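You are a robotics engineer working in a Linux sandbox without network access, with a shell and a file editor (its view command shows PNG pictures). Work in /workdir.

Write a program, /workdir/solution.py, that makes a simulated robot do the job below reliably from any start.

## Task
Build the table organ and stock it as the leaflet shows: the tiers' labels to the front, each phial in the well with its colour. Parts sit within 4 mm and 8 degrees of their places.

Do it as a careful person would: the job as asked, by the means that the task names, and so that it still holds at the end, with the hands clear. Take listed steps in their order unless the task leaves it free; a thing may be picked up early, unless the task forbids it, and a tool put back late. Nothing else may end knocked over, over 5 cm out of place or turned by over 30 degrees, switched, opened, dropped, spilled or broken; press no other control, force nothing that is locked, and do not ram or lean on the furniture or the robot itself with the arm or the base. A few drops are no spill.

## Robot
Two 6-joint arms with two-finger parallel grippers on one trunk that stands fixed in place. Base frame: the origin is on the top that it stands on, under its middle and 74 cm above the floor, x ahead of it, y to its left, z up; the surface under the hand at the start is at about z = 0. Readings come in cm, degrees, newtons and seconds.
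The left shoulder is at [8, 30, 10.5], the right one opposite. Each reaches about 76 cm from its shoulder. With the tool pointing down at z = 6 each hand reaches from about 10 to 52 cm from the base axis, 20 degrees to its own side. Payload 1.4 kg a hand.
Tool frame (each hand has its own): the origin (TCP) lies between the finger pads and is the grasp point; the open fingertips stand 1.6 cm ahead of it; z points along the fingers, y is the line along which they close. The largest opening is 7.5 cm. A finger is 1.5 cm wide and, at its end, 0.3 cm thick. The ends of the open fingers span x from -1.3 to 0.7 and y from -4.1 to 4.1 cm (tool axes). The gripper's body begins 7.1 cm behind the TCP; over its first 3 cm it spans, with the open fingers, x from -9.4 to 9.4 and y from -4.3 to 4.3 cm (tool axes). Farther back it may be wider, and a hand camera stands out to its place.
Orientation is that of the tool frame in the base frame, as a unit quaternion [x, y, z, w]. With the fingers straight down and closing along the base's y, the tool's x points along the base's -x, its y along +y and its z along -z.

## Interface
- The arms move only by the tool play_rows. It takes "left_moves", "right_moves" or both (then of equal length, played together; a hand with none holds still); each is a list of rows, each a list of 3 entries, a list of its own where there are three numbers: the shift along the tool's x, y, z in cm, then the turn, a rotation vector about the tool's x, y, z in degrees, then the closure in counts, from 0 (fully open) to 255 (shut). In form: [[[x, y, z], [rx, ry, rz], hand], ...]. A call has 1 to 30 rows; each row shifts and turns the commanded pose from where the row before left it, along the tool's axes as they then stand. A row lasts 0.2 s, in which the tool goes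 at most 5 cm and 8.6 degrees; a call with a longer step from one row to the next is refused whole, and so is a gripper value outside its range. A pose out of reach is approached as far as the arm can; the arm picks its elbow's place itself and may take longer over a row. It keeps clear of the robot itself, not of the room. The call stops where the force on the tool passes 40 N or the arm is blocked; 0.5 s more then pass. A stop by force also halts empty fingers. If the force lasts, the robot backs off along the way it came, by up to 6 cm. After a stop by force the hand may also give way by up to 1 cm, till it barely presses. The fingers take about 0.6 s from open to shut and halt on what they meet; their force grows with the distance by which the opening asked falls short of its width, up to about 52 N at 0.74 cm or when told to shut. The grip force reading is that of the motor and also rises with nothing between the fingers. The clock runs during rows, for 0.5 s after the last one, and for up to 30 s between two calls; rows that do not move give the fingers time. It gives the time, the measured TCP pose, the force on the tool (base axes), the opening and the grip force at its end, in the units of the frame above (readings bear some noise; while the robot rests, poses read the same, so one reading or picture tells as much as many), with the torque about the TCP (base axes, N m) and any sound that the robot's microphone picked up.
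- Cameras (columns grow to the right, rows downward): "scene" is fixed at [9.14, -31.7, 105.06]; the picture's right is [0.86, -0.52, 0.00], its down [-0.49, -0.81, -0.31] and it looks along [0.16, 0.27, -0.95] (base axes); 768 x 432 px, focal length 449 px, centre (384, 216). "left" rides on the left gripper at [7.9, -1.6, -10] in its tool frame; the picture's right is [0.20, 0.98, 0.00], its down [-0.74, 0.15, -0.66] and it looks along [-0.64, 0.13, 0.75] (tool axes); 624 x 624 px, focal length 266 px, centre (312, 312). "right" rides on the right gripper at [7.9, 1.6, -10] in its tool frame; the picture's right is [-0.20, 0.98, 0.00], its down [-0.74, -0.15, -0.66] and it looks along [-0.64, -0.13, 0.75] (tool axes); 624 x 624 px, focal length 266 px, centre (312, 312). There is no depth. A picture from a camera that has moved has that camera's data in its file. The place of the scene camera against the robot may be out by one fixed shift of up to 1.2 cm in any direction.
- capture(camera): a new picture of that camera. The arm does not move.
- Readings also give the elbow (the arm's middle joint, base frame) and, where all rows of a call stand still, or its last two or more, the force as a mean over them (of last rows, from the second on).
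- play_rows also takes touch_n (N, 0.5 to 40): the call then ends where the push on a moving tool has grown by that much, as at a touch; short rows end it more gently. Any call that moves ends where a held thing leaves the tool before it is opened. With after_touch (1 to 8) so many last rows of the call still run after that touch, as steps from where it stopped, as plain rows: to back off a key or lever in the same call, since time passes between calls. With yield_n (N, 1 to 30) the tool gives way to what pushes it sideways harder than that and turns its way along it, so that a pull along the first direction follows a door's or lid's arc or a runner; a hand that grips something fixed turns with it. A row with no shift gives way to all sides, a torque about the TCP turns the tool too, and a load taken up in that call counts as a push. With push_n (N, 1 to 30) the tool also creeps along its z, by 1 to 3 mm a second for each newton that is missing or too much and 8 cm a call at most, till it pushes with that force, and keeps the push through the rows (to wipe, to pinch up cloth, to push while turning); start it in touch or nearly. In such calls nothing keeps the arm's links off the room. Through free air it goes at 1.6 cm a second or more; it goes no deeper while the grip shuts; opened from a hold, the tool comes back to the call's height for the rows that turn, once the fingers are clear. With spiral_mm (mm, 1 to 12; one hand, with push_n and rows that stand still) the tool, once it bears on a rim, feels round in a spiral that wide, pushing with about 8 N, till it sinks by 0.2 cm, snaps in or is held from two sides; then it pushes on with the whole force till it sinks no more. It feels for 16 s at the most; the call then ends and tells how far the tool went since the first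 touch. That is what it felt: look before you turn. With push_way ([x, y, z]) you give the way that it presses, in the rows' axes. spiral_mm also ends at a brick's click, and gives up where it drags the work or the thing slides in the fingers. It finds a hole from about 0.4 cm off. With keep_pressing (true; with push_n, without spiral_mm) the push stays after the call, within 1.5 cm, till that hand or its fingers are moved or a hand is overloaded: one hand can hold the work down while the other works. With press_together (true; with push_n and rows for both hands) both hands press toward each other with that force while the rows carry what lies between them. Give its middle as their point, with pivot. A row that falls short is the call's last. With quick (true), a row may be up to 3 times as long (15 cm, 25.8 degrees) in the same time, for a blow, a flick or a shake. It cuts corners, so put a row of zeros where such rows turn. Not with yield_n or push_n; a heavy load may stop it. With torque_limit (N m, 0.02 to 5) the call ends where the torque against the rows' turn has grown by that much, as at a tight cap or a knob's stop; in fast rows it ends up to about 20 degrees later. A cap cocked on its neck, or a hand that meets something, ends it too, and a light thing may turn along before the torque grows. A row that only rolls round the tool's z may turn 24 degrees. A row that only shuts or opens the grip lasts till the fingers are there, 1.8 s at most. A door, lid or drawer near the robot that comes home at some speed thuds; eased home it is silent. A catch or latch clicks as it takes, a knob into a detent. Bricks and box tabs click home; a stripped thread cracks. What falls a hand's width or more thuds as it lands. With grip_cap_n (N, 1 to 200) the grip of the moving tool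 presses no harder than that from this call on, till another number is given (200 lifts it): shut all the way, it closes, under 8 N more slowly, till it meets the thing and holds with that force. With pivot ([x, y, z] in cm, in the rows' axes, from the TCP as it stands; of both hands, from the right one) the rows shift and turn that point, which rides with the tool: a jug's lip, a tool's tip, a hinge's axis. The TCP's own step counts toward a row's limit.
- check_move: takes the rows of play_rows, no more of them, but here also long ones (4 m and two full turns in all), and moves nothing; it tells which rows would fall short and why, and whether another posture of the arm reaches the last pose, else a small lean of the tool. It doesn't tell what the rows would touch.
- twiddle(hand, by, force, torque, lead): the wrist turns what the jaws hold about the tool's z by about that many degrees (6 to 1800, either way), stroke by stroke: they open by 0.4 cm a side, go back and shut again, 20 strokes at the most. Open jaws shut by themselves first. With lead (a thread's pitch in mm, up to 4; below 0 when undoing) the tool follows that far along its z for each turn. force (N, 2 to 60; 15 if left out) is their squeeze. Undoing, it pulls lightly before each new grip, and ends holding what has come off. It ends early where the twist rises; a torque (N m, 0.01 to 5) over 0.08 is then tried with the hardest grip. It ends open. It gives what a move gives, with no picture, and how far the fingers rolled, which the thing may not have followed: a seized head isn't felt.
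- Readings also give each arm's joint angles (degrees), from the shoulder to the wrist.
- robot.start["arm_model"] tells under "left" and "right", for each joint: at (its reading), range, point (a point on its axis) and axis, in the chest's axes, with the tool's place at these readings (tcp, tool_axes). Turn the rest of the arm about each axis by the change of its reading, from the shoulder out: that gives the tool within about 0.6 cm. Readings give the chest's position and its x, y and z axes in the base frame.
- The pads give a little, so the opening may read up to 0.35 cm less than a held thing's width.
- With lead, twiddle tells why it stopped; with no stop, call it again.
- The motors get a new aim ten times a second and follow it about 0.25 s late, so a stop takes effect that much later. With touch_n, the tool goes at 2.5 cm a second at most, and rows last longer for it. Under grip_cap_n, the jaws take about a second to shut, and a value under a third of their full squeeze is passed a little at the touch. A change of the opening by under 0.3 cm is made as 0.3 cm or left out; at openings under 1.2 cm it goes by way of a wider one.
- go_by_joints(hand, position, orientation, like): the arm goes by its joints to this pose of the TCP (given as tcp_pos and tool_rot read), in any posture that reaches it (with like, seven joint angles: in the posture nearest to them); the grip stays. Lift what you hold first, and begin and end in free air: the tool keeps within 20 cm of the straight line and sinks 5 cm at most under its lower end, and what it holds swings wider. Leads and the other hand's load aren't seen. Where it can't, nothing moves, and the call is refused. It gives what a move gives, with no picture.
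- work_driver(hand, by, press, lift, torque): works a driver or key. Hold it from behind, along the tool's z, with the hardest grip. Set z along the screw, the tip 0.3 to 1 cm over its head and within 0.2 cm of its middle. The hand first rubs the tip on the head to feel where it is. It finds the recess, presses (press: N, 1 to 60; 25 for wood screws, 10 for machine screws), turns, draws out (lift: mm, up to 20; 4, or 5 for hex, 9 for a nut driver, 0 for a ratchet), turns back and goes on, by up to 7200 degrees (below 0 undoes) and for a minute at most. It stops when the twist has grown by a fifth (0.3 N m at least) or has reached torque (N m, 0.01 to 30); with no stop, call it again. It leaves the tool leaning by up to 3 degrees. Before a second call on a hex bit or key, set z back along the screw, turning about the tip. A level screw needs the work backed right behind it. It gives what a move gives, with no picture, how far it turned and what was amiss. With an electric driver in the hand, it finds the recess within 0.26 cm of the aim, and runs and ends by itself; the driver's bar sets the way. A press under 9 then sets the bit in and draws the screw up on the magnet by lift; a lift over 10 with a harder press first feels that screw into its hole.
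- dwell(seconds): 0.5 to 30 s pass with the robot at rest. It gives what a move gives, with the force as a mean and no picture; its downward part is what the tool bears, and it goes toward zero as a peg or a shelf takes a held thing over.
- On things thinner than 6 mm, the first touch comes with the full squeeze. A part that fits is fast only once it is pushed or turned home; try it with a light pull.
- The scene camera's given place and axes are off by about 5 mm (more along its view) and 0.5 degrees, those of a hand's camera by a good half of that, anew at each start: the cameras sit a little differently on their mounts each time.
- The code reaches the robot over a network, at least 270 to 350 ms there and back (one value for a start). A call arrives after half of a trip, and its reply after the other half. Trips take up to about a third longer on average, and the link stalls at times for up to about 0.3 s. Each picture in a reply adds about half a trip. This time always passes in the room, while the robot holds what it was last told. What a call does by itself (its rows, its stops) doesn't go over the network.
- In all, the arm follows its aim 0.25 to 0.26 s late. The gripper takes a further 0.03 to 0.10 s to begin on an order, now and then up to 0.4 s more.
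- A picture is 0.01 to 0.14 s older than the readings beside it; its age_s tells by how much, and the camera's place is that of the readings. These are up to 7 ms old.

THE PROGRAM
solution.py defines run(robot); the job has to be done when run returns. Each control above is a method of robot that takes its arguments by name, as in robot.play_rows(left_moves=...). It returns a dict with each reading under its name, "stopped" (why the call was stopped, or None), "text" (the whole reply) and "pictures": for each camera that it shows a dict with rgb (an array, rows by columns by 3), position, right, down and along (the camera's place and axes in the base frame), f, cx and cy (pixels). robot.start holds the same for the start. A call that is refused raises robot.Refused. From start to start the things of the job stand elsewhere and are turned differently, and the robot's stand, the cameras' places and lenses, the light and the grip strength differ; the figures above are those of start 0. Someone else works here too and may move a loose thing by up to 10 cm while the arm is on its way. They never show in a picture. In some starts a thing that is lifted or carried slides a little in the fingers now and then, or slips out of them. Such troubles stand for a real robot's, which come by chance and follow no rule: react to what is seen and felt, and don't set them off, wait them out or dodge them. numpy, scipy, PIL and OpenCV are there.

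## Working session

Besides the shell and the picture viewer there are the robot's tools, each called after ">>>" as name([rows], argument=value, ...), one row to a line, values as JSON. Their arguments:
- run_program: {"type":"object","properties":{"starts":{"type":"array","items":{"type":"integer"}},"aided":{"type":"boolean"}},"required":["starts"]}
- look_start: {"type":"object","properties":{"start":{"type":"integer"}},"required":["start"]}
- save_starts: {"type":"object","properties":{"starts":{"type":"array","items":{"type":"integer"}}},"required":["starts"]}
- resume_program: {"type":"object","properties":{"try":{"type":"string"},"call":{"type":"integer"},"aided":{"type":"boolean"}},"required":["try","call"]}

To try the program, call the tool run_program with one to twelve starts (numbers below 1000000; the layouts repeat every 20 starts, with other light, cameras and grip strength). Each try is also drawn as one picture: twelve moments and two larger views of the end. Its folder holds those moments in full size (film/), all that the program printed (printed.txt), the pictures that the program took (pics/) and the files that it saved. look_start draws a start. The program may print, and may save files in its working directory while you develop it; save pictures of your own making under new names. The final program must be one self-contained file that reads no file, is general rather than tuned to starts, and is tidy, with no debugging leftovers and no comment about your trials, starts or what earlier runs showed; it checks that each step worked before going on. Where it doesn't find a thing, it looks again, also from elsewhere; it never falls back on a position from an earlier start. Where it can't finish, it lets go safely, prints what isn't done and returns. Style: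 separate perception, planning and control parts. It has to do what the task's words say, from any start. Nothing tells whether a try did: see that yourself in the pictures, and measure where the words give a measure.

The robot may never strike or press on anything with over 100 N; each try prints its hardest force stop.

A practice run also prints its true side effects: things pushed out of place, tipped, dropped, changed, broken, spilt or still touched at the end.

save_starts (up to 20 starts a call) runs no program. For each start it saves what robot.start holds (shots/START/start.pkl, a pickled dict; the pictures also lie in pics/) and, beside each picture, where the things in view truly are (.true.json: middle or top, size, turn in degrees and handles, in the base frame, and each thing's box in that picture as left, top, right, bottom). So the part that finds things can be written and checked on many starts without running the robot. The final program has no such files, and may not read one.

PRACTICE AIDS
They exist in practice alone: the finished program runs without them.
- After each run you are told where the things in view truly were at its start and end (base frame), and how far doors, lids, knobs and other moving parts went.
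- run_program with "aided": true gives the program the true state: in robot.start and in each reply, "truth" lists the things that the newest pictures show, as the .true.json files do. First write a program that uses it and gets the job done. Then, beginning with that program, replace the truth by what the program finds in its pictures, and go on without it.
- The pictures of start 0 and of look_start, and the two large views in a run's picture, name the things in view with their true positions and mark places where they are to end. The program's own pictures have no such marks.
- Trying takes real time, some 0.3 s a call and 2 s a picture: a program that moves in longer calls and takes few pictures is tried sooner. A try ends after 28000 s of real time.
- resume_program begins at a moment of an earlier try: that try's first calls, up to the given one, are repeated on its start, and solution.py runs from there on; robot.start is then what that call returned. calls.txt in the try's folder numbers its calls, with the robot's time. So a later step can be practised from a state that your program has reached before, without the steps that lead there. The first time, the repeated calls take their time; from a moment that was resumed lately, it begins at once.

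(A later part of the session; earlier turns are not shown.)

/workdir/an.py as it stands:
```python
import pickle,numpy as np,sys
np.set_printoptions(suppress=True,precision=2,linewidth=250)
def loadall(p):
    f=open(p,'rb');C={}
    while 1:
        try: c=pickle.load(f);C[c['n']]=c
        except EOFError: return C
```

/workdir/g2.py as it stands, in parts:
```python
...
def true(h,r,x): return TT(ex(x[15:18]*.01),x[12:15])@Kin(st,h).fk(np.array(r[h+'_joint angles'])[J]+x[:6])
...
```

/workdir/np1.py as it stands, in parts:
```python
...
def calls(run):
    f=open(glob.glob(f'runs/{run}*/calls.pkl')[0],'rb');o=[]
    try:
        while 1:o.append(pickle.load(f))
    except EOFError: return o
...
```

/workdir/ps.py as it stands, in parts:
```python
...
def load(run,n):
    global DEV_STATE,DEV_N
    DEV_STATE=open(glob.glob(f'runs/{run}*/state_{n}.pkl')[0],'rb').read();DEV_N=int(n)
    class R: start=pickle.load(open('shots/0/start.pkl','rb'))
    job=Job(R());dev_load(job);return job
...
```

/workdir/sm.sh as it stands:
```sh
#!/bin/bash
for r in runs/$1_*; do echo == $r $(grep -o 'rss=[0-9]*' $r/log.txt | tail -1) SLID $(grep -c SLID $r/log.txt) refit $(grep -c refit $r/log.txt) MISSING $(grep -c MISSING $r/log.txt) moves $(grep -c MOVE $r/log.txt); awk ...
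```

>>> run_program(starts=[159,1061,1010,1034,1028,1019])

```text
start 159: the program ran to its end; ended at 1192 s after 486 calls; force stops 0; side effects: none; picture: runs/042_start159/film.png
truly, at the start (base frame, cm): stepped organ side middle [29.5, 0.5, 8.7], turned -90.0 degrees; stepped organ side middle [29.5, 5.0, 8.7], turned -90.0 degrees; organ crest board middle [29.5, -28.5, 3.4], turned 0.0 degrees; base note tier middle [29.5, -42.3, 2.1], turned -180.0 degrees; brown capped phial middle [26.2, 17.0, 4.2], turned -90.0 degrees; blue capped phial middle [32.4, 23.0, 4.2], turned -90.0 degrees; red capped phial middle [20.0, 11.0, 4.2], turned -90.0 degrees; heart note tier middle [29.5, -50.1, 2.1], turned -180.0 degrees; pink capped phial middle [32.4, 11.0, 4.2], turned -90.0 degrees; purple capped phial middle [20.0, 23.0, 4.2], turned -90.0 degrees; white capped phial middle [27.5, 10.2, 4.2], turned 24.0 degrees; head note tier middle [29.5, -34.5, 2.1], turned -180.0 degrees; yellow capped phial middle [30.7, 16.7, 4.2], turned -98.0 degrees; orange capped phial middle [20.0, 17.0, 4.2], turned -90.0 degrees; green capped phial middle [27.5, 22.2, 4.2], turned -157.0 degrees; china blotter pot middle [47.3, 19.1, 1.4], turned -92.0 degrees
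truly, at the end (base frame, cm): stepped organ side middle [30.5, -22.8, 10.3], turned -90.0 degrees; stepped organ side middle [30.4, -5.2, 10.3], turned -90.0 degrees; organ crest board middle [37.8, -14.0, 17.5], turned 90.0 degrees; base note tier middle [24.3, -14.0, 6.1], turned -90.0 degrees; brown capped phial middle [34.4, -14.2, 13.9], turned -114.0 degrees; blue capped phial middle [32.4, 23.0, 4.2], turned -90.0 degrees; red capped phial middle [20.0, 11.0, 4.2], turned -90.0 degrees; heart note tier middle [29.3, -14.0, 8.7], turned -90.0 degrees; pink capped phial middle [32.4, 11.0, 4.2], turned -90.0 degrees; white capped phial middle [27.5, 10.2, 4.2], turned 24.0 degrees; head note tier middle [34.3, -14.1, 11.3], turned -90.0 degrees; yellow capped phial middle [30.7, 16.7, 4.2], turned -98.0 degrees; orange capped phial middle [20.0, 17.0, 4.2], turned -90.0 degrees; green capped phial middle [34.3, -19.2, 13.9], turned -127.0 degrees; china blotter pot middle [47.3, 19.1, 1.4], turned -92.0 degrees; table organ plinth middle [28.5, -14.0, 2.6], turned -90.0 degrees
Stopped: the pot isn't where it was
Traceback (most recent call last):
  File "solution.py", line 2663, in run
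    job.work()
    ~~~~~~~~^^
  File "solution.py", line 2624, in work
    if not self.advance():
           ~~~~~~~~~~~~^^
  File "solution.py", line 2617, in advance
    Pickup(self.driver, step).run()
    ~~~~~~~~~~~~~~~~~~~~~~~~~~~~~^^
  File "solution.py", line 2355, in run
    self.look()
    ~~~~~~~~~^^
  File "solution.py", line 2327, in look
    raise Trouble(f"the {self.world.missing()[0].name} isn't where it was")
<run_path>.Trouble: the pot isn't where it was
Not done: orange phial, yellow phial, white phial, purple phial, pink phial, red phial, blue phial, brown phial, pot

start 1061: the program ran to its end; ended at 993 s after 572 calls; force stops 0; side effects: none; picture: runs/042_start1061/film.png
truly, at the start (base frame, cm): stepped organ side middle [34.5, 5.5, 8.7], turned -90.0 degrees; stepped organ side middle [34.5, 10.0, 8.7], turned -90.0 degrees; organ crest board middle [34.5, -23.5, 3.4], turned 0.0 degrees; base note tier middle [34.5, -37.3, 2.1], turned -180.0 degrees; brown capped phial middle [32.9, 20.4, 4.2], turned 87.0 degrees; blue capped phial middle [37.4, 28.0, 4.2], turned -90.0 degrees; red capped phial middle [25.0, 16.0, 4.2], turned -90.0 degrees; heart note tier middle [34.5, -45.1, 2.1], turned -180.0 degrees; pink capped phial middle [37.4, 16.0, 4.2], turned -90.0 degrees; purple capped phial middle [25.0, 28.0, 4.2], turned -90.0 degrees; white capped phial middle [31.2, 16.0, 4.2], turned -90.0 degrees; head note tier middle [34.5, -29.5, 2.1], turned -180.0 degrees; yellow capped phial middle [37.4, 22.0, 4.2], turned -90.0 degrees; orange capped phial middle [25.0, 22.0, 4.2], turned -90.0 degrees; green capped phial middle [31.2, 28.0, 4.2], turned -90.0 degrees; china blotter pot middle [43.2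, 25.2, 4.3], turned 11.0 degrees
truly, at the end (base frame, cm): stepped organ side middle [35.5, -17.8, 10.3], turned -90.0 degrees; stepped organ side middle [35.5, -0.2, 10.3], turned -90.0 degrees; organ crest board middle [42.9, -9.0, 17.5], turned 90.0 degrees; base note tier middle [29.4, -9.0, 6.1], turned -90.0 degrees; brown capped phial middle [29.3, -4.1, 8.7], turned 78.0 degrees; blue capped phial middle [29.4, -8.9, 8.7], turned -112.0 degrees; red capped phial middle [29.4, -13.9, 8.7], turned -143.0 degrees; heart note tier middle [34.3, -9.0, 8.7], turned -90.0 degrees; pink capped phial middle [34.4, -4.0, 11.3], turned -83.0 degrees; purple capped phial middle [34.4, -9.0, 11.3], turned -142.0 degrees; white capped phial middle [34.4, -14.0, 11.3], turned -147.0 degrees; head note tier middle [39.4, -9.0, 11.3], turned -90.0 degrees; yellow capped phial middle [39.4, -4.0, 13.9], turned -93.0 degrees; orange capped phial middle [39.4, -9.1, 13.9], turned -159.0 degrees; green capped phial middle [39.3, -14.1, 13.9], turned -134.0 degrees; china blotter pot middle [24.3, -9.0, 5.9], turned -1.0 degrees
The organ is built and stocked.

start 1010: the program ran to its end; ended at 929 s after 523 calls; force stops 0; side effects: none; picture: runs/042_start1010/film.png
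truly, at the start (base frame, cm): stepped organ side middle [34.5, 5.5, 8.7], turned -90.0 degrees; stepped organ side middle [34.5, 10.0, 8.7], turned -90.0 degrees; organ crest board middle [34.5, -23.5, 3.4], turned 0.0 degrees; base note tier middle [34.5, -37.3, 2.1], turned -180.0 degrees; brown capped phial middle [31.2, 22.0, 4.2], turned -90.0 degrees; blue capped phial middle [37.4, 28.0, 4.2], turned -90.0 degrees; red capped phial middle [25.7, 17.3, 4.2], turned 90.0 degrees; heart note tier middle [34.5, -45.1, 2.1], turned -180.0 degrees; pink capped phial middle [35.9, 16.0, 4.2], turned -159.0 degrees; purple capped phial middle [25.0, 28.0, 4.2], turned -90.0 degrees; white capped phial middle [31.2, 16.0, 4.2], turned -90.0 degrees; head note tier middle [34.5, -29.5, 2.1], turned -180.0 degrees; yellow capped phial middle [37.4, 22.0, 4.2], turned -90.0 degrees; orange capped phial middle [25.0, 22.0, 4.2], turned -90.0 degrees; green capped phial middle [32.7, 28.2, 4.2], turned -99.0 degrees; china blotter pot middle [42.7, 17.3, 4.3], turned -169.0 degrees
truly, at the end (base frame, cm): stepped organ side middle [35.5, -17.8, 10.3], turned -90.0 degrees; stepped organ side middle [35.5, -0.2, 10.3], turned -90.0 degrees; organ crest board middle [43.0, -9.0, 17.5], turned 90.0 degrees; base note tier middle [29.4, -9.1, 6.1], turned -90.0 degrees; brown capped phial middle [29.4, -4.2, 8.7], turned -87.0 degrees; blue capped phial middle [29.4, -9.0, 8.7], turned -98.0 degrees; red capped phial middle [29.4, -14.1, 8.7], turned 46.0 degrees; heart note tier middle [34.4, -9.1, 8.7], turned -90.0 degrees; pink capped phial middle [34.3, -4.2, 11.3], turned -149.0 degrees; purple capped phial middle [34.4, -9.1, 11.3], turned -69.0 degrees;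 white capped phial middle [34.4, -14.1, 11.3], turned -92.0 degrees; head note tier middle [39.4, -9.1, 11.3], turned -90.0 degrees; yellow capped phial middle [39.4, -4.1, 13.9], turned -92.0 degrees; orange capped phial middle [39.5, -9.1, 13.9], turned -168.0 degrees; green capped phial middle [39.4, -14.2, 13.9], turned -112.0 degrees; china blotter pot middle [24.3, -9.0, 5.9], turned -160.0 degrees
The organ is built and stocked.

start 1034: the program ran to its end; ended at 1197 s after 700 calls; force stops 1, the hardest at 60 N; side effects: none; picture: runs/042_start1034/film.png
truly, at the start (base frame, cm): stepped organ side middle [34.5, 0.5, 8.7], turned -90.0 degrees; stepped organ side middle [34.5, 5.0, 8.7], turned -90.0 degrees; organ crest board middle [34.5, -28.5, 3.4], turned 0.0 degrees; base note tier middle [34.5, -42.3, 2.1], turned -180.0 degrees; brown capped phial middle [31.2, 17.0, 4.2], turned -90.0 degrees; blue capped phial middle [37.4, 23.0, 4.2], turned -90.0 degrees; red capped phial middle [25.0, 11.0, 4.2], turned -90.0 degrees; heart note tier middle [39.3, -51.6, 2.1], turned 13.0 degrees; pink capped phial middle [37.4, 11.0, 4.2], turned -90.0 degrees; purple capped phial middle [24.6, 21.1, 4.2], turned -7.0 degrees; white capped phial middle [31.2, 11.0, 4.2], turned -90.0 degrees; head note tier middle [34.5, -34.5, 2.1], turned -180.0 degrees; yellow capped phial middle [37.4, 17.0, 4.2], turned -90.0 degrees; orange capped phial middle [25.0, 17.0, 4.2], turned -90.0 degrees; green capped phial middle [31.2, 23.0, 4.2], turned -90.0 degrees; china blotter pot middle [47.1, 17.8, 4.3], turned 158.0 degrees
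truly, at the end (base frame, cm): stepped organ side middle [35.5, -22.8, 10.3], turned -90.0 degrees; stepped organ side middle [35.5, -5.2, 10.3], turned -90.0 degrees; organ crest board middle [42.9, -13.9, 17.5], turned 90.0 degrees; base note tier middle [29.4, -14.1, 6.1], turned -90.0 degrees; brown capped phial middle [29.4, -9.1, 8.7], turned -82.0 degrees; blue capped phial middle [29.4, -14.2, 8.7], turned -98.0 degrees; red capped phial middle [29.5, -19.1, 8.7], turned -142.0 degrees; heart note tier middle [34.4, -14.0, 8.7], turned -90.0 degrees; pink capped phial middle [34.4, -9.0, 11.3], turned -148.0 degrees; purple capped phial middle [34.5, -14.0, 11.3], turned -77.0 degrees; white capped phial middle [34.5, -19.0, 11.3], turned -149.0 degrees; head note tier middle [39.3, -14.1, 11.3], turned -90.0 degrees; yellow capped phial middle [39.4, -9.1, 13.9], turned -105.0 degrees; orange capped phial middle [39.4, -14.1, 13.9], turned -157.0 degrees; green capped phial middle [39.3, -19.1, 13.9], turned -83.0 degrees; china blotter pot middle [24.3, -14.1, 5.9], turned 159.0 degrees
The organ is built and stocked.

start 1028: the program ran to its end; ended at 1150 s after 649 calls; force stops 0; side effects: none; picture: runs/042_start1028/film.png
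truly, at the start (base frame, cm): stepped organ side middle [34.5, 5.5, 8.7], turned -90.0 degrees; stepped organ side middle [34.5, 10.0, 8.7], turned -90.0 degrees; organ crest board middle [34.5, -23.5, 3.4], turned 0.0 degrees; base note tier middle [34.5, -37.3, 2.1], turned -180.0 degrees; brown capped phial middle [31.2, 22.0, 4.2], turned -90.0 degrees; blue capped phial middle [37.1, 29.2, 4.2], turned 96.0 degrees; red capped phial middle [25.0, 16.0, 4.2], turned -90.0 degrees; heart note tier middle [38.1, -47.8, 2.1], turned 6.0 degrees; pink capped phial middle [37.4, 16.0, 4.2], turned -90.0 degrees; purple capped phial middle [25.0, 28.0, 4.2], turned -90.0 degrees; white capped phial middle [31.2, 16.0, 4.2], turned -90.0 degrees; head note tier middle [34.5, -29.5, 2.1], turned -180.0 degrees; yellow capped phial middle [37.4, 22.0, 4.2], turned -90.0 degrees; orange capped phial middle [25.0, 22.0, 4.2], turned -90.0 degrees; green capped phial middle [31.2, 28.0, 4.2], turned -90.0 degrees; china blotter pot middle [53.3, 19.3, 1.4], turned -91.0 degrees
truly, at the end (base frame, cm): stepped organ side middle [35.5, -17.8, 10.3], turned -90.0 degrees; stepped organ side middle [35.5, -0.2, 10.3], turned -90.0 degrees; organ crest board middle [42.9, -9.0, 17.5], turned 90.0 degrees; base note tier middle [29.3, -9.1, 6.1], turned -90.0 degrees; brown capped phial middle [29.4, -4.1, 8.7], turned -88.0 degrees; blue capped phial middle [29.3, -9.0, 8.7], turned 75.0 degrees; red capped phial middle [29.4, -14.0, 8.7], turned -131.0 degrees; heart note tier middle [34.4, -9.0, 8.7], turned -90.0 degrees; pink capped phial middle [34.4, -4.1, 11.3], turned -84.0 degrees; purple capped phial middle [34.3, -9.1, 11.3], turned -132.0 degrees; white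 capped phial middle [34.4, -14.0, 11.3], turned -108.0 degrees; head note tier middle [39.3, -9.0, 11.3], turned -90.0 degrees; yellow capped phial middle [39.4, -4.0, 13.9], turned -92.0 degrees; orange capped phial middle [39.4, -9.1, 13.9], turned -157.0 degrees; green capped phial middle [39.3, -14.1, 13.9], turned -140.0 degrees; china blotter pot middle [24.2, -9.1, 5.9], turned -96.0 degrees
The organ is built and stocked.

start 1019: the program ran to its end; ended at 1064 s after 588 calls; force stops 0; side effects: none; picture: runs/042_start1019/film.png
truly, at the start (base frame, cm): stepped organ side middle [29.5, 0.5, 8.7], turned -90.0 degrees; stepped organ side middle [29.5, 5.0, 8.7], turned -90.0 degrees; organ crest board middle [29.5, -28.5, 3.4], turned 0.0 degrees; base note tier middle [29.5, -42.3, 2.1], turned -180.0 degrees; brown capped phial middle [26.2, 17.0, 4.2], turned -90.0 degrees; blue capped phial middle [32.4, 23.0, 4.2], turned -90.0 degrees; red capped phial middle [20.0, 11.0, 4.2], turned -90.0 degrees; heart note tier middle [29.5, -50.1, 2.1], turned -180.0 degrees; pink capped phial middle [32.4, 11.0, 4.2], turned -90.0 degrees; purple capped phial middle [20.0, 23.0, 4.2], turned -90.0 degrees; white capped phial middle [27.5, 10.2, 4.2], turned 24.0 degrees; head note tier middle [29.5, -34.5, 2.1], turned -180.0 degrees; yellow capped phial middle [30.7, 16.7, 4.2], turned -98.0 degrees; orange capped phial middle [20.0, 17.0, 4.2], turned -90.0 degrees; green capped phial middle [27.5, 22.2, 4.2], turned -157.0 degrees; china blotter pot middle [47.3, 19.1, 1.4], turned -92.0 degrees
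truly, at the end (base frame, cm): stepped organ side middle [30.5, -22.8, 10.3], turned -90.0 degrees; stepped organ side middle [30.5, -5.2, 10.3], turned -90.0 degrees; organ crest board middle [37.9, -14.1, 17.5], turned 90.0 degrees; base note tier middle [24.3, -14.0, 6.1], turned -90.0 degrees; brown capped phial middle [24.3, -9.0, 8.7], turned -87.0 degrees; blue capped phial middle [24.3, -14.1, 8.7], turned -92.0 degrees; red capped phial middle [24.4, -19.0, 8.7], turned -141.0 degrees; heart note tier middle [29.4, -14.0, 8.7], turned -90.0 degrees; pink capped phial middle [29.4, -9.1, 11.3], turned -78.0 degrees; purple capped phial middle [29.4, -14.0, 11.3], turned -163.0 degrees; white capped phial middle [29.4, -19.0, 11.3], turned 3.0 degrees; head note tier middle [34.4, -14.0, 11.3], turned -90.0 degrees; yellow capped phial middle [34.4, -9.0, 13.9], turned -105.0 degrees; orange capped phial middle [34.4, -14.0, 13.9], turned -154.0 degrees; green capped phial middle [34.4, -19.0, 13.9], turned 133.0 degrees; china blotter pot middle [19.3, -14.0, 5.9], turned -145.0 degrees
The organ is built and stocked.
```

```bash
cd /workdir && ./sm.sh 037 2>&1 | cut -c1-160 | head -90
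```

```text
grep: runs/037_*/log.txt: No such file or directory
grep: runs/037_*/log.txt: No such file or directory
grep: runs/037_*/log.txt: No such file or directory
grep: runs/037_*/log.txt: No such file or directory
grep: runs/037_*/log.txt: No such file or directory
== runs/037_* SLID refit MISSING moves
awk: fatal: cannot open file `runs/037_*/log.txt' for reading: No such file or directory
```

```bash
cd /workdir && ./sm.sh 042 2>&1 | cut -c1-150 | head -90
```

```text
== runs/042_start1010 rss=465 SLID 0 refit 2 MISSING 0 moves 16
== runs/042_start1019 rss=426 SLID 2 refit 3 MISSING 3 moves 20
164 TROUBLE the heart tier isn't where it was
544 TROUBLE the pot has slid in the fingers
544 SET DOWN 133 [38.83 22.87  1.17]
== runs/042_start1028 rss=430 SLID 5 refit 3 MISSING 13 moves 20
 38 TROUBLE the right side has slid in the fingers
 38 SET DOWN 64 [34.53  4.97  1.18]
216   STOP stopped in row 5 (right hand): the held thing left the tool; the commanded pose is now the measured one
217 TROUBLE the heart tier slipped out of the hand
== runs/042_start1034 rss=462 SLID 7 refit 6 MISSING 13 moves 21
172   STOP stopped in row 4 (right hand): the held thing left the tool; the commanded pose is now the measured one
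173 TROUBLE the heart tier slipped out of the hand
216 retry heart tier
222 TROUBLE the heart tier doesn't go in
222 SET DOWN 102 [ 39.35 -50.9    1.21]
226   STOP stopped in row 4 (right hand): the force on the tool passed its limit at 60 N (the readings are from after the stop); t
226 TROUBLE stopped in row 4 (right hand): the force on the tool passed its limit at 60 N (the readings are from after the stop); 
226 SET DOWN 81 [ 39.35 -50.9    1.21]
227 TROUBLE the heart tier slipped out of the hand
283 retry heart tier
289 TROUBLE the heart tier doesn't go in
289 SET DOWN 111 [ 27.02 -62.79   0.11]
298 retry heart tier
524 TROUBLE the pot isn't where it was
530 TROUBLE the pot isn't where it was
595 retry red phial
== runs/042_start1061 rss=476 SLID 1 refit 0 MISSING 2 moves 17
126 retry crest right
212   STOP stopped in row 5 (right hand): the held thing left the tool; the commanded pose is now the measured one
213 TROUBLE the base tier slipped out of the hand
283 retry green phial
== runs/042_start159 rss=467 SLID 0 refit 20 MISSING 42 moves 27
 56 TROUBLE the brown phial isn't to be found
213 retry crest right
318 TROUBLE the pot isn't where it was
324 TROUBLE the pot isn't where it was
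330 TROUBLE the pot isn't where it was
336 TROUBLE the pot isn't where it was
342 TROUBLE the pot isn't where it was
346 TROUBLE the pot isn't where it was
381 TROUBLE the pink phial isn't where it was
419 TROUBLE the pot isn't where it was
425 TROUBLE the pot isn't where it was
431 TROUBLE the pot isn't where it was
437 TROUBLE the pot isn't where it was
443 TROUBLE the pot isn't where it was
449 TROUBLE the pot isn't where it was
455 TROUBLE the pot isn't where it was
461 TROUBLE the pot isn't where it was
467 TROUBLE the pot isn't where it was
473 TROUBLE the pot isn't where it was
479 TROUBLE the pot isn't where it was
485 TROUBLE the pot isn't where it was
```

```bash
cd /workdir && awk '$1<=75' runs/042_start159/log.txt | cut -c1-170 | head -110
```

```text
  0 fingers left 0.75 [ 0.44  0.28 -0.24]
  1 fingers right 0.57 [-0.14  0.28  0.36]
  4   search plinth FOUND 1 1.2  0.91 [ 27.94 -12.07   3.23] -2 1.0
  5   look r [ 0.04 -0.56 -0.29] [-2.65  1.62  2.04] 2 
  7   look r [0.02 0.18 0.07] [-0.01  0.12 -1.29] 2 
  9   look r [-0.11 -0.3  -0.09] [-0.16  0.14  0.23] 2 
 11   look r [-0.36  0.1   0.  ] [ 0.53  0.01 -0.27] 2 
 12   search leaflet FOUND 0 1.14  0.83 [ 59.94 -12.61   9.94] 0 0.87
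 12   search head tier FOUND 0 1.2  0.93 [ 27.91 -34.71   2.05] -91 1.0
 12   search heart tier FOUND 0 1.0  0.82 [ 27.8  -50.32   2.05] -91 1.0
 12   search base tier FOUND 0 1.19  0.89 [ 27.86 -42.47   2.05] -90 1.0
 12   search green phial none 0 0.84  0.63 [25.89 21.14  4.22] 16 1.0
 12   search orange phial none 0 0.86  0.74 [24.99 17.07  4.22] -175 1.0
 12   search yellow phial none 0 0.78  0.76 [31.3  10.95  4.22] 134 1.0
 12   search white phial none 0 0.97  0.71 [26.67 11.59  3.02] -27 1.0
 12   search purple phial none 0 0.89  0.74 [18.78 25.3   3.02] 169 1.0
 12   search pink phial none 0 0.92  0.83 [18.66 11.01  4.22] -92 1.0
 12   search red phial FOUND 0 1.02  0.84 [18.65 10.94  4.22] -114 1.0
 12   search blue phial none 0 0.85  0.68 [30.84 21.01  4.22] -64 1.0
 12   search brown phial none 0 0.89  0.74 [25.04 16.92  4.22] -52 1.0
 12   search right side FOUND 0 1.03  0.77 [28.16  4.76  8.68] -1 1.0
 12   search left side none 0 0.94  0.63 [28.06 -0.17  8.69] 3 1.0
 12   search crest none 0 0.85  0.64 [ 27.99 -28.72   3.44] 90 1.0
 12   search pot none 0 0.91  0.64 [26.56 11.17  3.05] 156 1.0
 14   look l [-0.86 -0.09  0.09] [ 1.17 -0.9  -0.24] 5 
 16   look l [-0.11 -0.11 -0.02] [ 0.07 -0.01  0.06] 7 
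 18   look l [-0.    0.07 -0.03] [-0.02  0.   -0.26] 3 plin:35/155
 20   look l [ 0.   -0.17 -0.03] [0.18 0.31 0.25] 2 
 21   search green phial FOUND 0 0.91  0.8 [26.61 22.2   4.22] 114 1.0
 21   search green phial FOUND 0 0.95  0.83 [26.62 22.2   4.22] 20 1.0
 21   search yellow phial FOUND 0 0.84  0.8 [26.49 10.16  4.22] 175 1.0
 21   search yellow phial none 0 0.77  0.76 [31.45 22.75  4.22] -97 1.0
 21   search purple phial FOUND 0 0.78  0.78 [31.42 22.8   4.22] 88 1.0
 21   search purple phial FOUND 0 0.79  0.76 [31.45 10.9   4.22] -80 1.0
 21   search purple phial none 0 0.74  0.57 [19.21 23.04  3.02] -41 1.0
 21   search brown phial none 0 0.66  0.65 [29.78 16.67  4.22] -110 1.0
 21   search left side FOUND 0 0.97  0.75 [28.36  0.42  8.7 ] -1 1.0
 21   search crest FOUND 0 0.81  0.64 [ 28.05 -28.57   3.42] -90 1.0
 21   search pot FOUND 0 0.93  0.67 [46.3  18.86  1.4 ] 0 0.0
 21 MISSING ['yellow phial', 'purple phial', 'brown phial']
 23   look r [-0.09 -0.07 -0.12] [ 0.13  0.01 -0.15] 7 
 23   search yellow phial none 0 0.69  0.64 [29.56 16.5   4.22] 159 1.0
 23   search purple phial FOUND 0 0.83  0.72 [18.92 22.93  4.22] -4 1.0
 23   search brown phial none 0 0.54  0.29 [ 34.12 -10.92   4.14] -95 0.0
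 23 MISSING ['yellow phial', 'brown phial']
 25   look r [ 0.01  0.32 -0.01] [ 0.03 -0.11  0.21] 11 
 25   search yellow phial none 0 0.68  0.64 [29.49 16.44  4.22] -63 1.0
 25   search brown phial none 0 0.57  0.32 [ 31.45 -12.9    4.14] -94 0.0
 25 MISSING ['yellow phial', 'brown phial']
 27   look r [ 0.16  0.06 -0.03] [-0.21 -0.18 -0.4 ] 12 pot:39/27
 27   search yellow phial none 1 0.75  0.72 [19.01 16.85  4.21] 63 1.0
 27   search brown phial none 1 0.74  0.68 [18.94 17.2   3.93] 23 1.0
 27 MISSING ['yellow phial', 'brown phial']
 30   look l [-0.    0.11  0.04] [-0.11 -0.01  0.04] 15 
 30   search yellow phial none 0 0.74  0.67 [29.67 16.56  4.22] -111 1.0
 30   search brown phial none 0 0.74  0.7 [19.03 16.9   4.22] 83 1.0
 30 MISSING ['yellow phial', 'brown phial']
 33   look r [-0.18 -0.11  0.05] [-0.13 -0.07  0.22] 7 
 33   search yellow phial none 0 0.72  0.7 [19.   16.99  4.22] -127 1.0
 33   search brown phial none 0 0.75  0.71 [19.02 16.92  4.22] -31 1.0
 33 MISSING ['yellow phial', 'brown phial']
 35   look r [-0.06  0.01  0.01] [ 0.02  0.17 -0.18] 7 
 35   search yellow phial none 1 0.74  0.71 [19.   16.95  4.23] 22 1.0
 35   search brown phial none 1 0.74  0.69 [19.01 16.91  4.2 ] 116 1.0
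 35 MISSING ['yellow phial', 'brown phial']
 38   look l [-0.1  -0.02 -0.09] [ 0.17 -0.04  0.05] 10 
 38   search yellow phial none 0 0.75  0.72 [19.   16.99  4.22] 24 1.0
 38   search brown phial none 0 0.77  0.73 [19.   16.96  4.22] 78 1.0
 38 MISSING ['yellow phial', 'brown phial']
 40   look l [ 0.02 -0.07 -0.05] [-0.   -0.03 -0.27] 15 
 40   search yellow phial FOUND 0 0.85  0.78 [29.66 16.6   4.22] -28 1.0
 40   search brown phial none 0 0.75  0.71 [19.01 16.91  4.22] -86 1.0
 40 MISSING ['brown phial']
 42   look l [ 0.01 -0.02 -0.03] [-0.12 -0.02 -0.07] 14 pot:50/27
 42   search brown phial none 1 0.76  0.73 [18.98 16.97  4.34] -114 1.0
 42 MISSING ['brown phial']
 45   look r [ 0.08 -0.   -0.05] [-0.03 -0.   -0.08] 8 
 45   search brown phial none 0 0.77  0.73 [19.   16.94  4.22] 6 1.0
 45 MISSING ['brown phial']
 47   look r [-0.06  0.01  0.08] [ 0.44 -0.18  0.06] 8 pink:53/15
 47   search brown phial none 0 0.73  0.7 [19.02 16.89  4.22] -31 1.0
 47 MISSING ['brown phial']
 50   look l [-0.03  0.19  0.01] [ 0.34 -0.03  0.26] 3 
 50   search brown phial none 1 0.62  0.28 [ 29.43 -11.49   3.84] 125 0.83
 50 MISSING ['brown phial']
 53   look r [-0.05 -0.05 -0.04] [0.16 0.43 0.17] 7 
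 53   search brown phial none 0 0.57  0.37 [ 29.16 -40.34   4.14] 178 0.0
 53 MISSING ['brown phial']
 56   look l [ 0.02 -0.08 -0.02] [-0.08 -0.06  0.11] 14 
 56   search brown phial none 0 0.69  0.67 [19.02 16.92  4.22] -61 1.0
 56 MISSING ['brown phial']
 56 TROUBLE the brown phial isn't to be found
 56 MISSING ['brown phial']
 59   look r [0.03 0.   0.  ] [ 0.12 -0.    0.03] 7 
 59   search brown phial none 0 0.7  0.69 [19.   16.95  4.22] 176 1.0
 59 MISSING ['brown phial']
 62   look l [-0.02  0.03 -0.02] [-0.07  0.32  0.03] 13 pot:52/37
 62   search brown phial none 0 0.7  0.69 [19.03 16.95  4.22] 14 1.0
 62 MISSING ['brown phial']
 64   look l [-0.05 -0.    0.  ] [ 0.1   0.11 -0.26] 12 
 64   search brown phial none 1 0.68  0.41 [ 18.05 -14.31   3.87] 166 0.91
 64 MISSING ['brown phial']
 66   look l [ 0.04 -0.01 -0.02] [ 0.14 -0.14  0.13] 12 pot:49/30
 66   search brown phial none 0 0.73  0.71 [19.03 16.95  4.22] -170 1.0
 66 MISSING ['brown phial']
 69   look r [ 0.02 -0.08  0.01] [-0.1  -0.07 -0.06] 7 
 69   search brown phial none 0 0.54  0.27 [ 33.33 -19.29   4.14] 80 0.0
 69 MISSING ['brown phial']
 71   look r [-0.05  0.01 -0.01] [0.01 0.15 0.09] 6 
 71   search brown phial none 1 0.59  0.28 [ 26.49 -39.12   2.94] 14 0.92
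```

```bash
cd /workdir && awk '$1>=160 && $1<=312' runs/042_start1034/log.txt | grep -v "search" | cut -c1-190
```

```text
160   look r [-0.02 -0.03  0.03] [ 0.01 -0.07  0.07] 5 
162   look r [-0.03 -0.06 -0.08] [ 0.03  0.   -0.12] 4 
164   look r [-0.04  0.01 -0.04] [ 0.07  0.15 -0.12] 4 
170   look r [ 0.07 -0.01  0.03] [-0.09 -0.22  0.05] 4 
170   before grip [-0.04  0.   -0.04]
171   width 4.52 4.55
172   STOP stopped in row 4 (right hand): the held thing left the tool; the commanded pose is now the measured one
173 TROUBLE the heart tier slipped out of the hand
175 MISSING ['heart tier']
177   look r [0.   0.04 0.04] [ 0.05 -0.04  0.03] 1 boar:19/144
177 MISSING ['heart tier']
179   look r [-0.01 -0.02 -0.01] [-0.1   0.06 -0.04] 1 boar:32/186
181   look r [0.   0.04 0.01] [0.12 0.04 0.06] 3 boar:45/111
181 MOVE heart tier right 4.55 [ 25.64 -61.02   0.03] tilt 15 t=340 rss=440
183   look r [-0.04 -0.04  0.05] [-0.16 -0.06 -0.25] 5 
185   look r [-0.04 -0.03 -0.  ] [-0.    0.06 -0.02] 4 
187   look r [-0.01 -0.01 -0.  ] [ 0.03 -0.01  0.02] 4 
190   look r [ 0.01 -0.   -0.01] [ 0.03 -0.05  0.02] 4 
190   before grip [ 0.01 -0.   -0.07]
191   width 4.52 4.55
194   look r [ 0.    0.01 -0.01] [0.05 0.02 0.02] 4 hear:73/301
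194   in hand [-0.01  0.01  0.02] [-0.11  0.17 -0.09] 4.52
197   look r [0.04 0.08 0.01] [ 0.06 -0.02  0.19] 1 hear:71/303 boar:27/101
199   look r [-0.  0. -0.] [0. 0. 0.] 1 hear:71/301 boar:27/98
204   hover (0, 0, 0) [-0.04  0.03  0.51 -0.05  0.03  0.42] [-0.14  0.26  0.01] [-1.4  2.2 21.6]
205     push False [ 0.14 -0.17 -0.21] [-1.   1.3 25.4]
207   look r [ 0.  0. -0.] [ 0. -0.  0.] 1 hear:73/299 boar:29/100
207   down [-0.11  0.23 -0.44 -0.12  0.2   0.5 ] [ 2.35 -2.16 -0.04] [-0.7  3.9 27.4]
209   look r [ 0.  0. -0.] [0. 0. 0.] 1 hear:72/300 boar:28/98
210   SLID heart tier 0.69 0.73 [ 0.06  0.03  0.04  1.26 -2.27  0.02]
211   look r [0. 0. 0.] [ 0. -0.  0.] 1 hear:73/300 boar:28/99
216   hover (0, 0, 0) [-0.11 -0.05  0.51 -0.11 -0.06  0.4 ] [-0.13  0.33 -0.03] [ 0.7  2.2 22.9]
217     push False [ 0.23 -0.1  -0.16] [-0.9  1.4 26.8]
218     push False [ 0.18 -0.18 -0.07] [ 0.4  1.  28.3]
220   look r [0. 0. 0.] [ 0. -0.  0.] 1 hear:73/300 boar:28/98
220   down [-0.07  0.24 -0.53 -0.09  0.21  0.49] [ 2.44 -2.4  -0.04] [-0.4  2.1 27.4]
222   look r [ 0.  0. -0.] [0. 0. 0.] 1 hear:73/298 boar:26/97
222 TROUBLE the heart tier doesn't go in
222 SET DOWN 102 [ 39.35 -50.9    1.21]
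225   look r [ 0.01 -0.04  0.01] [-0.14  0.01 -0.11] 2 hear:72/298 boar:19/107
226   STOP stopped in row 4 (right hand): the force on the tool passed its limit at 60 N (the readings are from after the stop); the commanded pose is now the measured one
226 TROUBLE stopped in row 4 (right hand): the force on the tool passed its limit at 60 N (the readings are from after the stop); the commanded pose is now the measured one
226 SET DOWN 81 [ 39.35 -50.9    1.21]
227 TROUBLE the heart tier slipped out of the hand
229 MISSING ['heart tier']
231   look r [-0.02  0.03  0.01] [0.11 0.03 0.1 ] 0 boar:14/113
231 MISSING ['heart tier']
233   look r [-0.  0.  0.] [0.01 0.   0.  ] 0 boar:14/85
233 MISSING ['heart tier']
235   look r [-0.  0. -0.] [0.01 0.01 0.  ] 0 boar:12/95
235 MISSING ['heart tier']
237   look r [0. 0. 0.] [ 0. -0.  0.] 0 boar:27/134
237 MISSING ['heart tier']
239   look r [-0.  0. -0.] [0. 0. 0.] 0 boar:24/131
239 MISSING ['heart tier']
241   look r [0.01 0.02 0.01] [ 0.14 -0.08  0.06] 1 boar:39/168
241 MISSING ['heart tier']
243   look r [-0.01 -0.05 -0.03] [-0.16  0.06 -0.04] 2 
243 MISSING ['heart tier']
245   look r [0.02 0.03 0.01] [ 0.12 -0.1   0.06] 2 boar:41/147
247   look r [0.01 0.01 0.  ] [-0.    0.02  0.01] 1 boar:15/78
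247 MOVE heart tier right 4.55 [ 27.47 -60.89   0.02] tilt 15 t=460 rss=440
249   look r [-0.02 -0.02  0.02] [-0.1   0.11  0.  ] 2 boar:23/118
251   look r [-0.03 -0.02 -0.  ] [-0.07  0.02 -0.1 ] 2 boar:25/116
253   look r [-0.02  0.01  0.01] [ 0.03  0.03 -0.  ] 1 boar:20/117
256   look r [-0.   -0.01 -0.01] [-0.02  0.    0.  ] 1 boar:20/113
256   before grip [ 0.01  0.03 -0.02]
257   width 4.52 4.55
260   look r [ 0. -0.  0.] [-0.02 -0.01 -0.01] 2 hear:73/300 boar:18/112
260   in hand [-0.02 -0.   -0.03] [ 0.25  0.3  -0.3 ] 4.52
263   look r [0.01 0.03 0.01] [ 0.07 -0.04  0.03] 1 hear:71/304 boar:28/106
265   look r [-0.  0.  0.] [0. 0. 0.] 1 hear:71/303 boar:28/105
270   hover (0, 0, 0) [-0.13  0.11  0.57 -0.12  0.09  0.43] [-0.2   0.4  -0.04] [-2.1  2.3 20.7]
271     push False [ 0.32 -0.14 -0.32] [-1.2  2.9 27.7]
272     push False [ 0.2  -0.3   0.01] [-0.7  3.2 27.5]
273     push False [ 0.21 -0.15 -0.04] [-1.6  3.5 28.3]
274   look r [0. 0. 0.] [-0. -0.  0.] 1 hear:73/301 boar:27/104
274   down [-0.14  0.24 -0.46 -0.15  0.2   0.52] [ 2.31 -2.33 -0.08] [-1.6  3.5 28.3]
276   look r [0. 0. 0.] [-0. -0.  0.] 1 hear:73/297 boar:28/103
277   SLID heart tier 0.69 0.73 [ 0.06  0.03  0.04  1.3  -2.31 -0.08]
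278   look r [0. 0. 0.] [ 0. -0.  0.] 1 hear:73/297 boar:28/103
283   hover (0, 0, 0) [-0.13  0.02  0.51 -0.13  0.01  0.39] [-0.02  0.44 -0.03] [ 0.   1.4 26.3]
284     push False [ 0.19 -0.23 -0.12] [ 0.6 -0.1 28. ]
285     push False [ 0.28 -0.18 -0.06] [ 0.1  1.9 28.5]
286     push False [ 0.22 -0.08 -0.07] [-0.5  1.1 28.1]
287   look r [0. 0. 0.] [ 0. -0.  0.] 1 hear:73/302 boar:28/102
287   down [-0.16  0.17 -0.5  -0.15  0.12  0.57] [ 2.29 -2.7  -0.15] [-0.5  1.1 28.1]
289   look r [0. 0. 0.] [-0. -0.  0.] 1 hear:73/296 boar:26/101
289 TROUBLE the heart tier doesn't go in
289 SET DOWN 111 [ 27.02 -62.79   0.11]
292   look r [0.   0.01 0.  ] [-0.02 -0.   -0.27] 7 hear:72/296
294   look r [-0.02  0.01 -0.01] [0.02 0.04 0.1 ] 6 hear:72/298
298   hover (0, 0, 0) [-0.    0.05  0.36 -0.    0.05  0.35] [ 0.07 -0.05  0.  ] [-0.7 -0.4 -0.7]
299     push False [ 0.02  0.06 -0.12] [ 0.6 -0.2  0.5]
301   look r [ 0.02 -0.01  0.01] [ 0.02 -0.09  0.1 ] 5 hear:72/298
301   down [ 0.06  0.01  0.03  0.06 -0.01  0.01] [ 0.06 -0.07  0.05] [-3.7  0.   5.7]
304   look r [-0.03  0.   -0.03] [-0.    0.16  0.16] 7 
304 MOVE heart tier right 2.1 final tilt 15 t=550 rss=462
306   look r [ 0.06 -0.04  0.06] [-0.07 -0.34 -0.01] 9 
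308   look r [-0.08 -0.01 -0.02] [ 0.03  0.13 -0.06] 6 
310   look r [-0.02 -0.01 -0.03] [ 0.02 -0.   -0.02] 6 
```

```bash
cd /workdir && export OMP_NUM_THREADS=1 && python ov.py 042_start1034 0.8 3 181 199 207 225 231 294 && python - <<'E'
from an import *
C=loadall('runs/042_start1034/calls.pkl')
for n in list(range(192,228)):
    if n in C:
        c=C[n];r=c['reply'];rows=np.array([x[0] for x in c['rows']]);rot=np.array([x[1] for x in c['rows']])
        print(n,len(rows),rows.sum(0),rot.sum(0),np.array(r['right_tcp_pos']),np.array(r['right_ft_force']),np.array(r['right_joint angles']),r['right_gripper_width'])
E
```

```text
192 4 [-0.33 -0.05 -1.47] [ 0. -0. -0.] [ 38.81 -51.49   5.01] [-1.1 -0.1 -1.3] [-31.9  25.1   0.   89.9  54.9  82.4 -46. ] 4.52
193 3 [-0.27 -0.06 -1.68] [ 0.1   0.01 -0.13] [ 38.68 -51.45   6.68] [-1.3  1.1 -2.1] [-31.9  24.3   0.   87.3  58.4  82.4 -46.1] 4.52
195 30 [-2.17 -7.58 -1.31] [ 24.67  -8.04 135.18] [ 29.74 -60.64   8.29] [-1.3  1.1 -0.5] [-52.9  22.    0.   86.7  63.6 102.4  69.5] 4.52
196 10 [-2.56 -2.63  3.2 ] [ 9.93 -5.48 22.89] [ 25.62 -61.06   5.83] [-1.5  1.7 -1.4] [-55.9  22.8   0.   91.2  67.2 108.8  91.9] 4.52
198 6 [0.67 0.01 2.45] [ 0.1  -0.22  0.08] [ 25.44 -61.17   3.51] [-0.2 -0.5  1.9] [-56.2  23.9   0.   95.1  62.1 108.8  91.7] 4.52
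200 1 [0.18 0.   0.37] [ 0.05 -1.   -0.04] [ 25.54 -61.09   3.31] [ 0.5 -0.7 10.6] [-55.8  23.9   0.   95.5  61.6 109.2  92. ] 4.52
201 1 [0.04 0.01 0.25] [ 0.23 -0.56  0.04] [ 25.51 -61.11   3.25] [-0.1 -0.2 13.7] [-55.5  24.1   0.   95.3  61.9 109.9  92.3] 4.52
202 1 [0.05 0.01 0.2 ] [ 0.01 -0.14  0.01] [ 25.48 -61.11   3.2 ] [-0.2 -0.5 19.1] [-55.6  24.1   0.   95.5  61.7 109.9  92.3] 4.52
203 1 [0.05 0.03 0.15] [ 0.1  -0.11 -0.01] [ 25.49 -61.07   3.16] [ 1.  -0.4 20.4] [-55.5  24.1   0.   95.6  61.6 109.9  92.3] 4.52
204 1 [0.02 0.05 0.13] [ 0.1  -0.11 -0.01] [ 25.46 -61.1    3.12] [-1.4  2.2 21.6] [-55.4  24.3   0.   95.4  61.8 110.3  92.5] 4.52
205 6 [0.18 0.06 0.49] [-0.    0.3   0.01] [ 25.35 -60.97   2.82] [-1.   1.3 25.4] [-55.4  24.5   0.   95.9  61.6 110.4  92.5] 4.52
206 4 [0.1  0.22 0.2 ] [-0.37  0.43  0.22] [ 25.32 -61.     2.66] [-0.7  3.9 27.4] [-55.5  24.9   0.   95.6  61.7 110.4  92.5] 4.52
208 6 [-0.5  -0.24 -1.32] [ 0.37 -0.43 -0.22] [ 25.5  -61.14   3.3 ] [-1.8  0.2 10.1] [-55.2  24.5   0.   94.8  62.4 110.5  92.6] 4.52
210 1 [ 0.05  0.02 -0.01] [-0.23 -2.93  0.18] [ 25.59 -61.15   3.28] [ 0.9 -2.1 10.3] [-54.   24.7   0.   94.7  62.8 113.1  94.1] 4.52
212 1 [ 0.11 -0.01  0.22] [-0.02 -2.46  0.12] [ 25.53 -61.17   3.22] [ 0.4  0.1 15. ] [-52.8  25.    0.   94.7  63.1 115.8  95.6] 4.52
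213 1 [0.14 0.01 0.15] [ 0.13 -0.14 -0.16] [ 25.53 -61.15   3.18] [ 2.5  0.5 19.4] [-52.7  25.    0.   94.9  62.9 116.1  95.8] 4.52
214 1 [0.12 0.02 0.13] [ 0.27 -0.   -0.19] [ 25.5  -61.18   3.13] [-0.2  1.5 19.2] [-52.5  25.3   0.   94.6  63.3 116.6  96.1] 4.52
215 1 [0.13 0.01 0.08] [ 0.05  0.53 -0.09] [ 25.49 -61.2    3.11] [-0.3  1.7 20.1] [-52.6  25.8   0.   93.9  64.  116.5  95.9] 4.52
216 1 [0.14 0.   0.05] [-0.36  0.4   0.1 ] [ 25.5  -61.18   3.08] [ 0.7  2.2 22.9] [-52.6  25.4   0.   94.5  63.3 116.3  95.9] 4.52
217 6 [0.32 0.02 0.41] [-0.07  0.35  0.  ] [ 25.36 -61.04   2.73] [-0.9  1.4 26.8] [-52.6  25.4   0.   95.4  62.7 116.4  95.8] 4.52
218 4 [0.2  0.21 0.08] [-0.26  0.28  0.16] [ 25.41 -60.96   2.64] [ 0.4  1.  28.3] [-52.5  25.5   0.   95.5  62.6 116.3  95.8] 4.52
219 3 [0.08 0.25 0.03] [-0.26  0.28  0.16] [ 25.45 -60.99   2.56] [-0.4  2.1 27.4] [-52.5  25.9   0.   95.   63.  116.4  95.8] 4.52
221 7 [-0.81 -0.48 -1.21] [ 0.52 -0.56 -0.32] [ 25.5  -61.22   3.22] [-0.6  2.   9. ] [-52.6  25.2   0.   94.6  63.2 116.4  95.8] 4.52
223 30 [-5.12 -0.26 -0.41] [ -44.76   -1.89 -123.24] [ 25.8 -64.4   4.6] [ 0.7 -0.6 -1.4] [-62.5  19.9   0.   99.2  43.1  74.  -43.2] 4.52
224 3 [-0.09  0.31  0.03] [-1.06 -0.48 -2.92] [ 25.91 -64.08   4.64] [ 0.2 -0.2 -0.6] [-62.3  19.4   0.   99.9  43.2  73.3 -45.7] 4.52
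226 4 [0.82 0.03 1.47] [ 0.84  1.42 -1.33] [ 25.94 -64.02   3.73] [ 0.7 -1.2  0.6] [-61.9  19.8   0.  101.5  41.2  73.9 -46.3] 4.55
227 4 [-1.11  2.87 -1.33] [ 0.63  0.76 -0.28] [ 27.15 -61.41   5.07] [ 1.1 -0.9  0.6] [-57.8  15.5   0.  104.   42.3  76.  -42.8] 0.0
```

View /workdir/v/a.png

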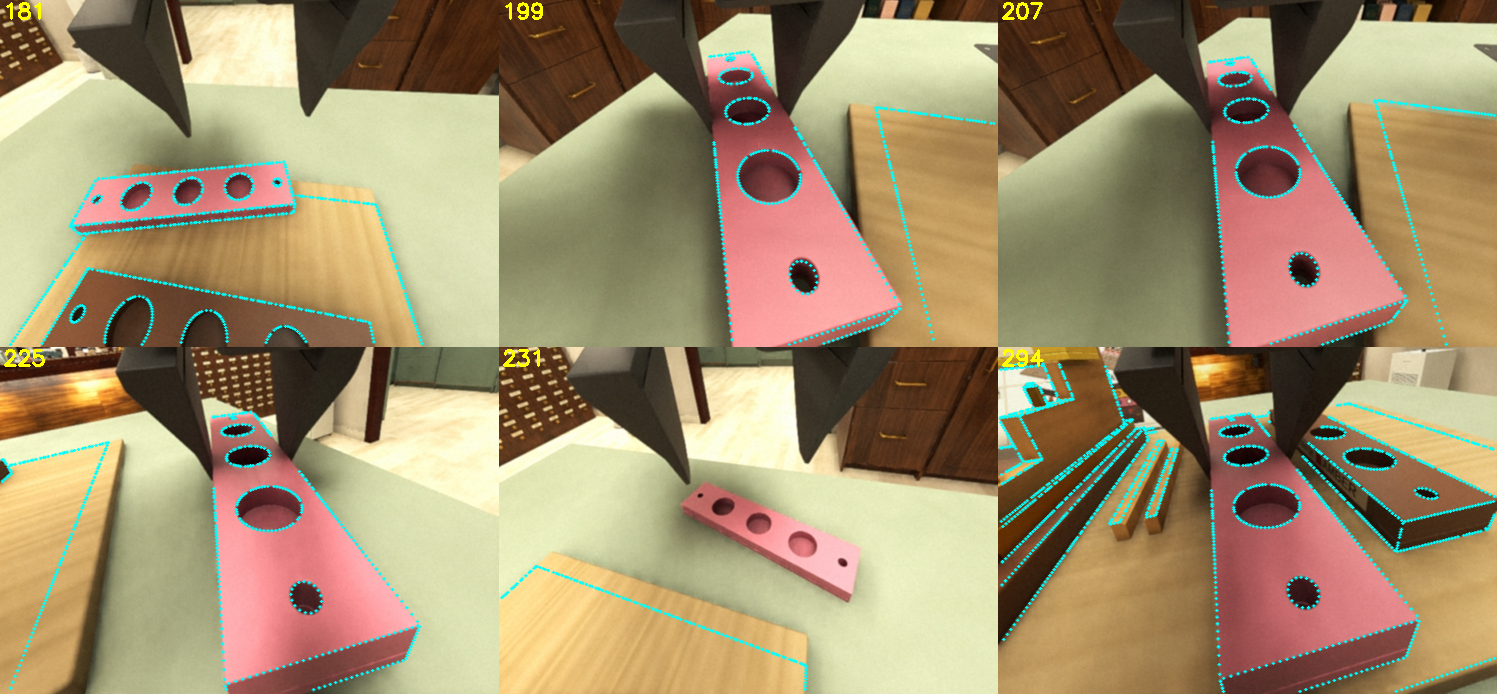

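```bash
cd /workdir && python - <<'E'
from an import *
import glob,json,collections
C=loadall('runs/042_start1034/calls.pkl')
for n in (224,226,227): print(n,C[n]['options'],np.array([x[0] for x in C[n]['rows']])[0],C[n]['reply']['text'][:900].replace('\n',' | '),'\n')
S=collections.defaultdict(set)
for f in glob.glob('shots/*/pics/*.true.json'):
    d=json.load(open(f));ts=d if isinstance(d,list) else d.get('things',d)
    for t in ts:
        if 'parts board' in t['name'] or 'plinth' in t['name']: S[t['name']].add((tuple(t['centre']),tuple(t['size']),int(f.split('/')[1])%20))
for k,v in S.items(): print(k,sorted(v))
E
sed -n '222,229p' runs/042_start1034/calls.txt; grep -ho "boar:[0-9]*/[0-9]*" runs/03[45]*/log.txt | wc -l
```

```text
224 {} [-0.04  0.17  0.02] t: 411.4 | left_tcp_pos: [27.2, 32.64, 21.92] | left_tool_rot: [0.018, 0.98, 0.004, 0.199] | left_ft_force: [-0.2, 0.7, 0.3] | left_torque: [0.02, 0.01, 0.01] | left_gripper_width: 7.49 | left_grip_force: 0.0 | left_joint angles: [-7.4, -19.7, 0.0, 99.1, 77.9, 87.2, -8.9] | left_elbow: [-0.9, 29.1, 35.39] | right_tcp_pos: [25.91, -64.08, 4.64] | right_tool_rot: [0.119, 0.971, -0.037, 0.205] | right_ft_force: [0.2, -0.2, -0.6] | right_torque: [0.02, 0.0, -0.01] | right_gripper_width: 4.52 | right_grip_force: 51.7 | right_joint angles: [-62.3, 19.4, 0.0, 99.9, 43.2, 73.3, -45.7] | right_elbow: [11.01, -39.48, 35.4] | right joints allow a turn about the tool's z of: [170.0, -70.0] | chest position: [-0.01, -0.0, 10.5] | chest axes: [[1.0, 0.0, 0.0], [0.0, 1.0, 0.0], [0.0, 0.0, 1.0]] 

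226 {} [0.21 0.   0.37] t: 414.0 | left_tcp_pos: [27.23, 32.63, 21.93] | left_tool_rot: [0.018, 0.98, 0.004, 0.199] | left_ft_force: [-0.3, 0.3, -0.1] | left_torque: [0.0, -0.01, 0.01] | left_gripper_width: 7.49 | left_grip_force: 0.1 | left_joint angles: [-7.4, -19.7, 0.0, 99.1, 77.9, 87.2, -8.9] | left_elbow: [-0.8, 29.1, 35.4] | right_tcp_pos: [25.94, -64.02, 3.73] | right_tool_rot: [0.111, 0.973, -0.041, 0.2] | right_ft_force: [0.7, -1.2, 0.6] | right_torque: [-0.01, -0.01, -0.01] | right_gripper_width: 4.55 | right_grip_force: 0.1 | right_joint angles: [-61.9, 19.8, 0.0, 101.5, 41.2, 73.9, -46.3] | right_elbow: [11.19, -39.59, 35.3] | right joints allow a turn about the tool's z of: [170.0, -70.0] | chest position: [-0.01, -0.0, 10.5] | chest axes: [[1.0, 0.0, 0.0], [0.0, 1.0, 0.0], [0.0, 0.0, 1.0]] | stops so far: 1, the hardest at 60 N | stopped in row 4 (right hand): the force on the tool passed its limit at 60 N (the readings are from after th 

227 {} [-0.2   0.44 -0.2 ] t: 416.0 | left_tcp_pos: [27.23, 32.64, 21.93] | left_tool_rot: [0.018, 0.98, 0.004, 0.199] | left_ft_force: [0.4, -0.1, -1.2] | left_torque: [0.01, 0.0, -0.02] | left_gripper_width: 7.49 | left_grip_force: 0.1 | left_joint angles: [-7.4, -19.7, 0.0, 99.1, 77.9, 87.2, -8.9] | left_elbow: [-0.8, 29.1, 35.4] | right_tcp_pos: [27.15, -61.41, 5.07] | right_tool_rot: [0.108, 0.974, -0.044, 0.193] | right_ft_force: [1.1, -0.9, 0.6] | right_torque: [-0.02, -0.02, 0.03] | right_gripper_width: 0.0 | right_grip_force: 27.9 | right_joint angles: [-57.8, 15.5, 0.0, 104.0, 42.3, 76.0, -42.8] | right_elbow: [10.81, -37.72, 35.89] | right joints allow a turn about the tool's z of: [170.0, -70.0] | chest position: [-0.01, -0.0, 10.5] | chest axes: [[1.0, 0.0, 0.0], [0.0, 1.0, 0.0], [0.0, 0.0, 1.0]] | stops so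 far: 1, the hardest at 60 N 

table organ plinth [((28.5, -14.0, 2.6), (22.0, 23.0, 2.8), 3), ((28.5, -14.0, 2.6), (22.0, 23.0, 2.8), 19), ((33.5, -14.0, 2.6), (22.0, 23.0, 2.8), 14), ((33.5, -9.0, 2.6), (22.0, 23.0, 2.8), 1), ((33.5, -9.0, 2.6), (22.0, 23.0, 2.8), 4), ((33.5, -9.0, 2.6), (22.0, 23.0, 2.8), 6), ((33.5, -9.0, 2.6), (22.0, 23.0, 2.8), 8), ((33.5, -9.0, 2.6), (22.0, 23.0, 2.8), 9), ((33.5, -9.0, 2.6), (22.0, 23.0, 2.8), 10), ((33.5, -9.0, 2.6), (22.0, 23.0, 2.8), 11), ((33.5, -9.0, 2.6), (22.0, 23.0, 2.8), 12), ((33.5, -9.0, 2.6), (22.0, 23.0, 2.8), 15), ((33.5, -9.0, 2.6), (22.0, 23.0, 2.8), 18), ((33.5, -4.0, 2.6), (22.0, 23.0, 2.8), 7)]
organ parts board [((34.5, -9.0, 1.2), (82.0, 27.0, 2.4), 8)]
222 402.0 s capture
223 410.0 s play_rows
224 411.4 s play_rows
225 411.6 s capture
226 414.0 s play_rows
227 416.0 s play_rows
228 417.6 s play_rows
229 419.8 s play_rows
83
```

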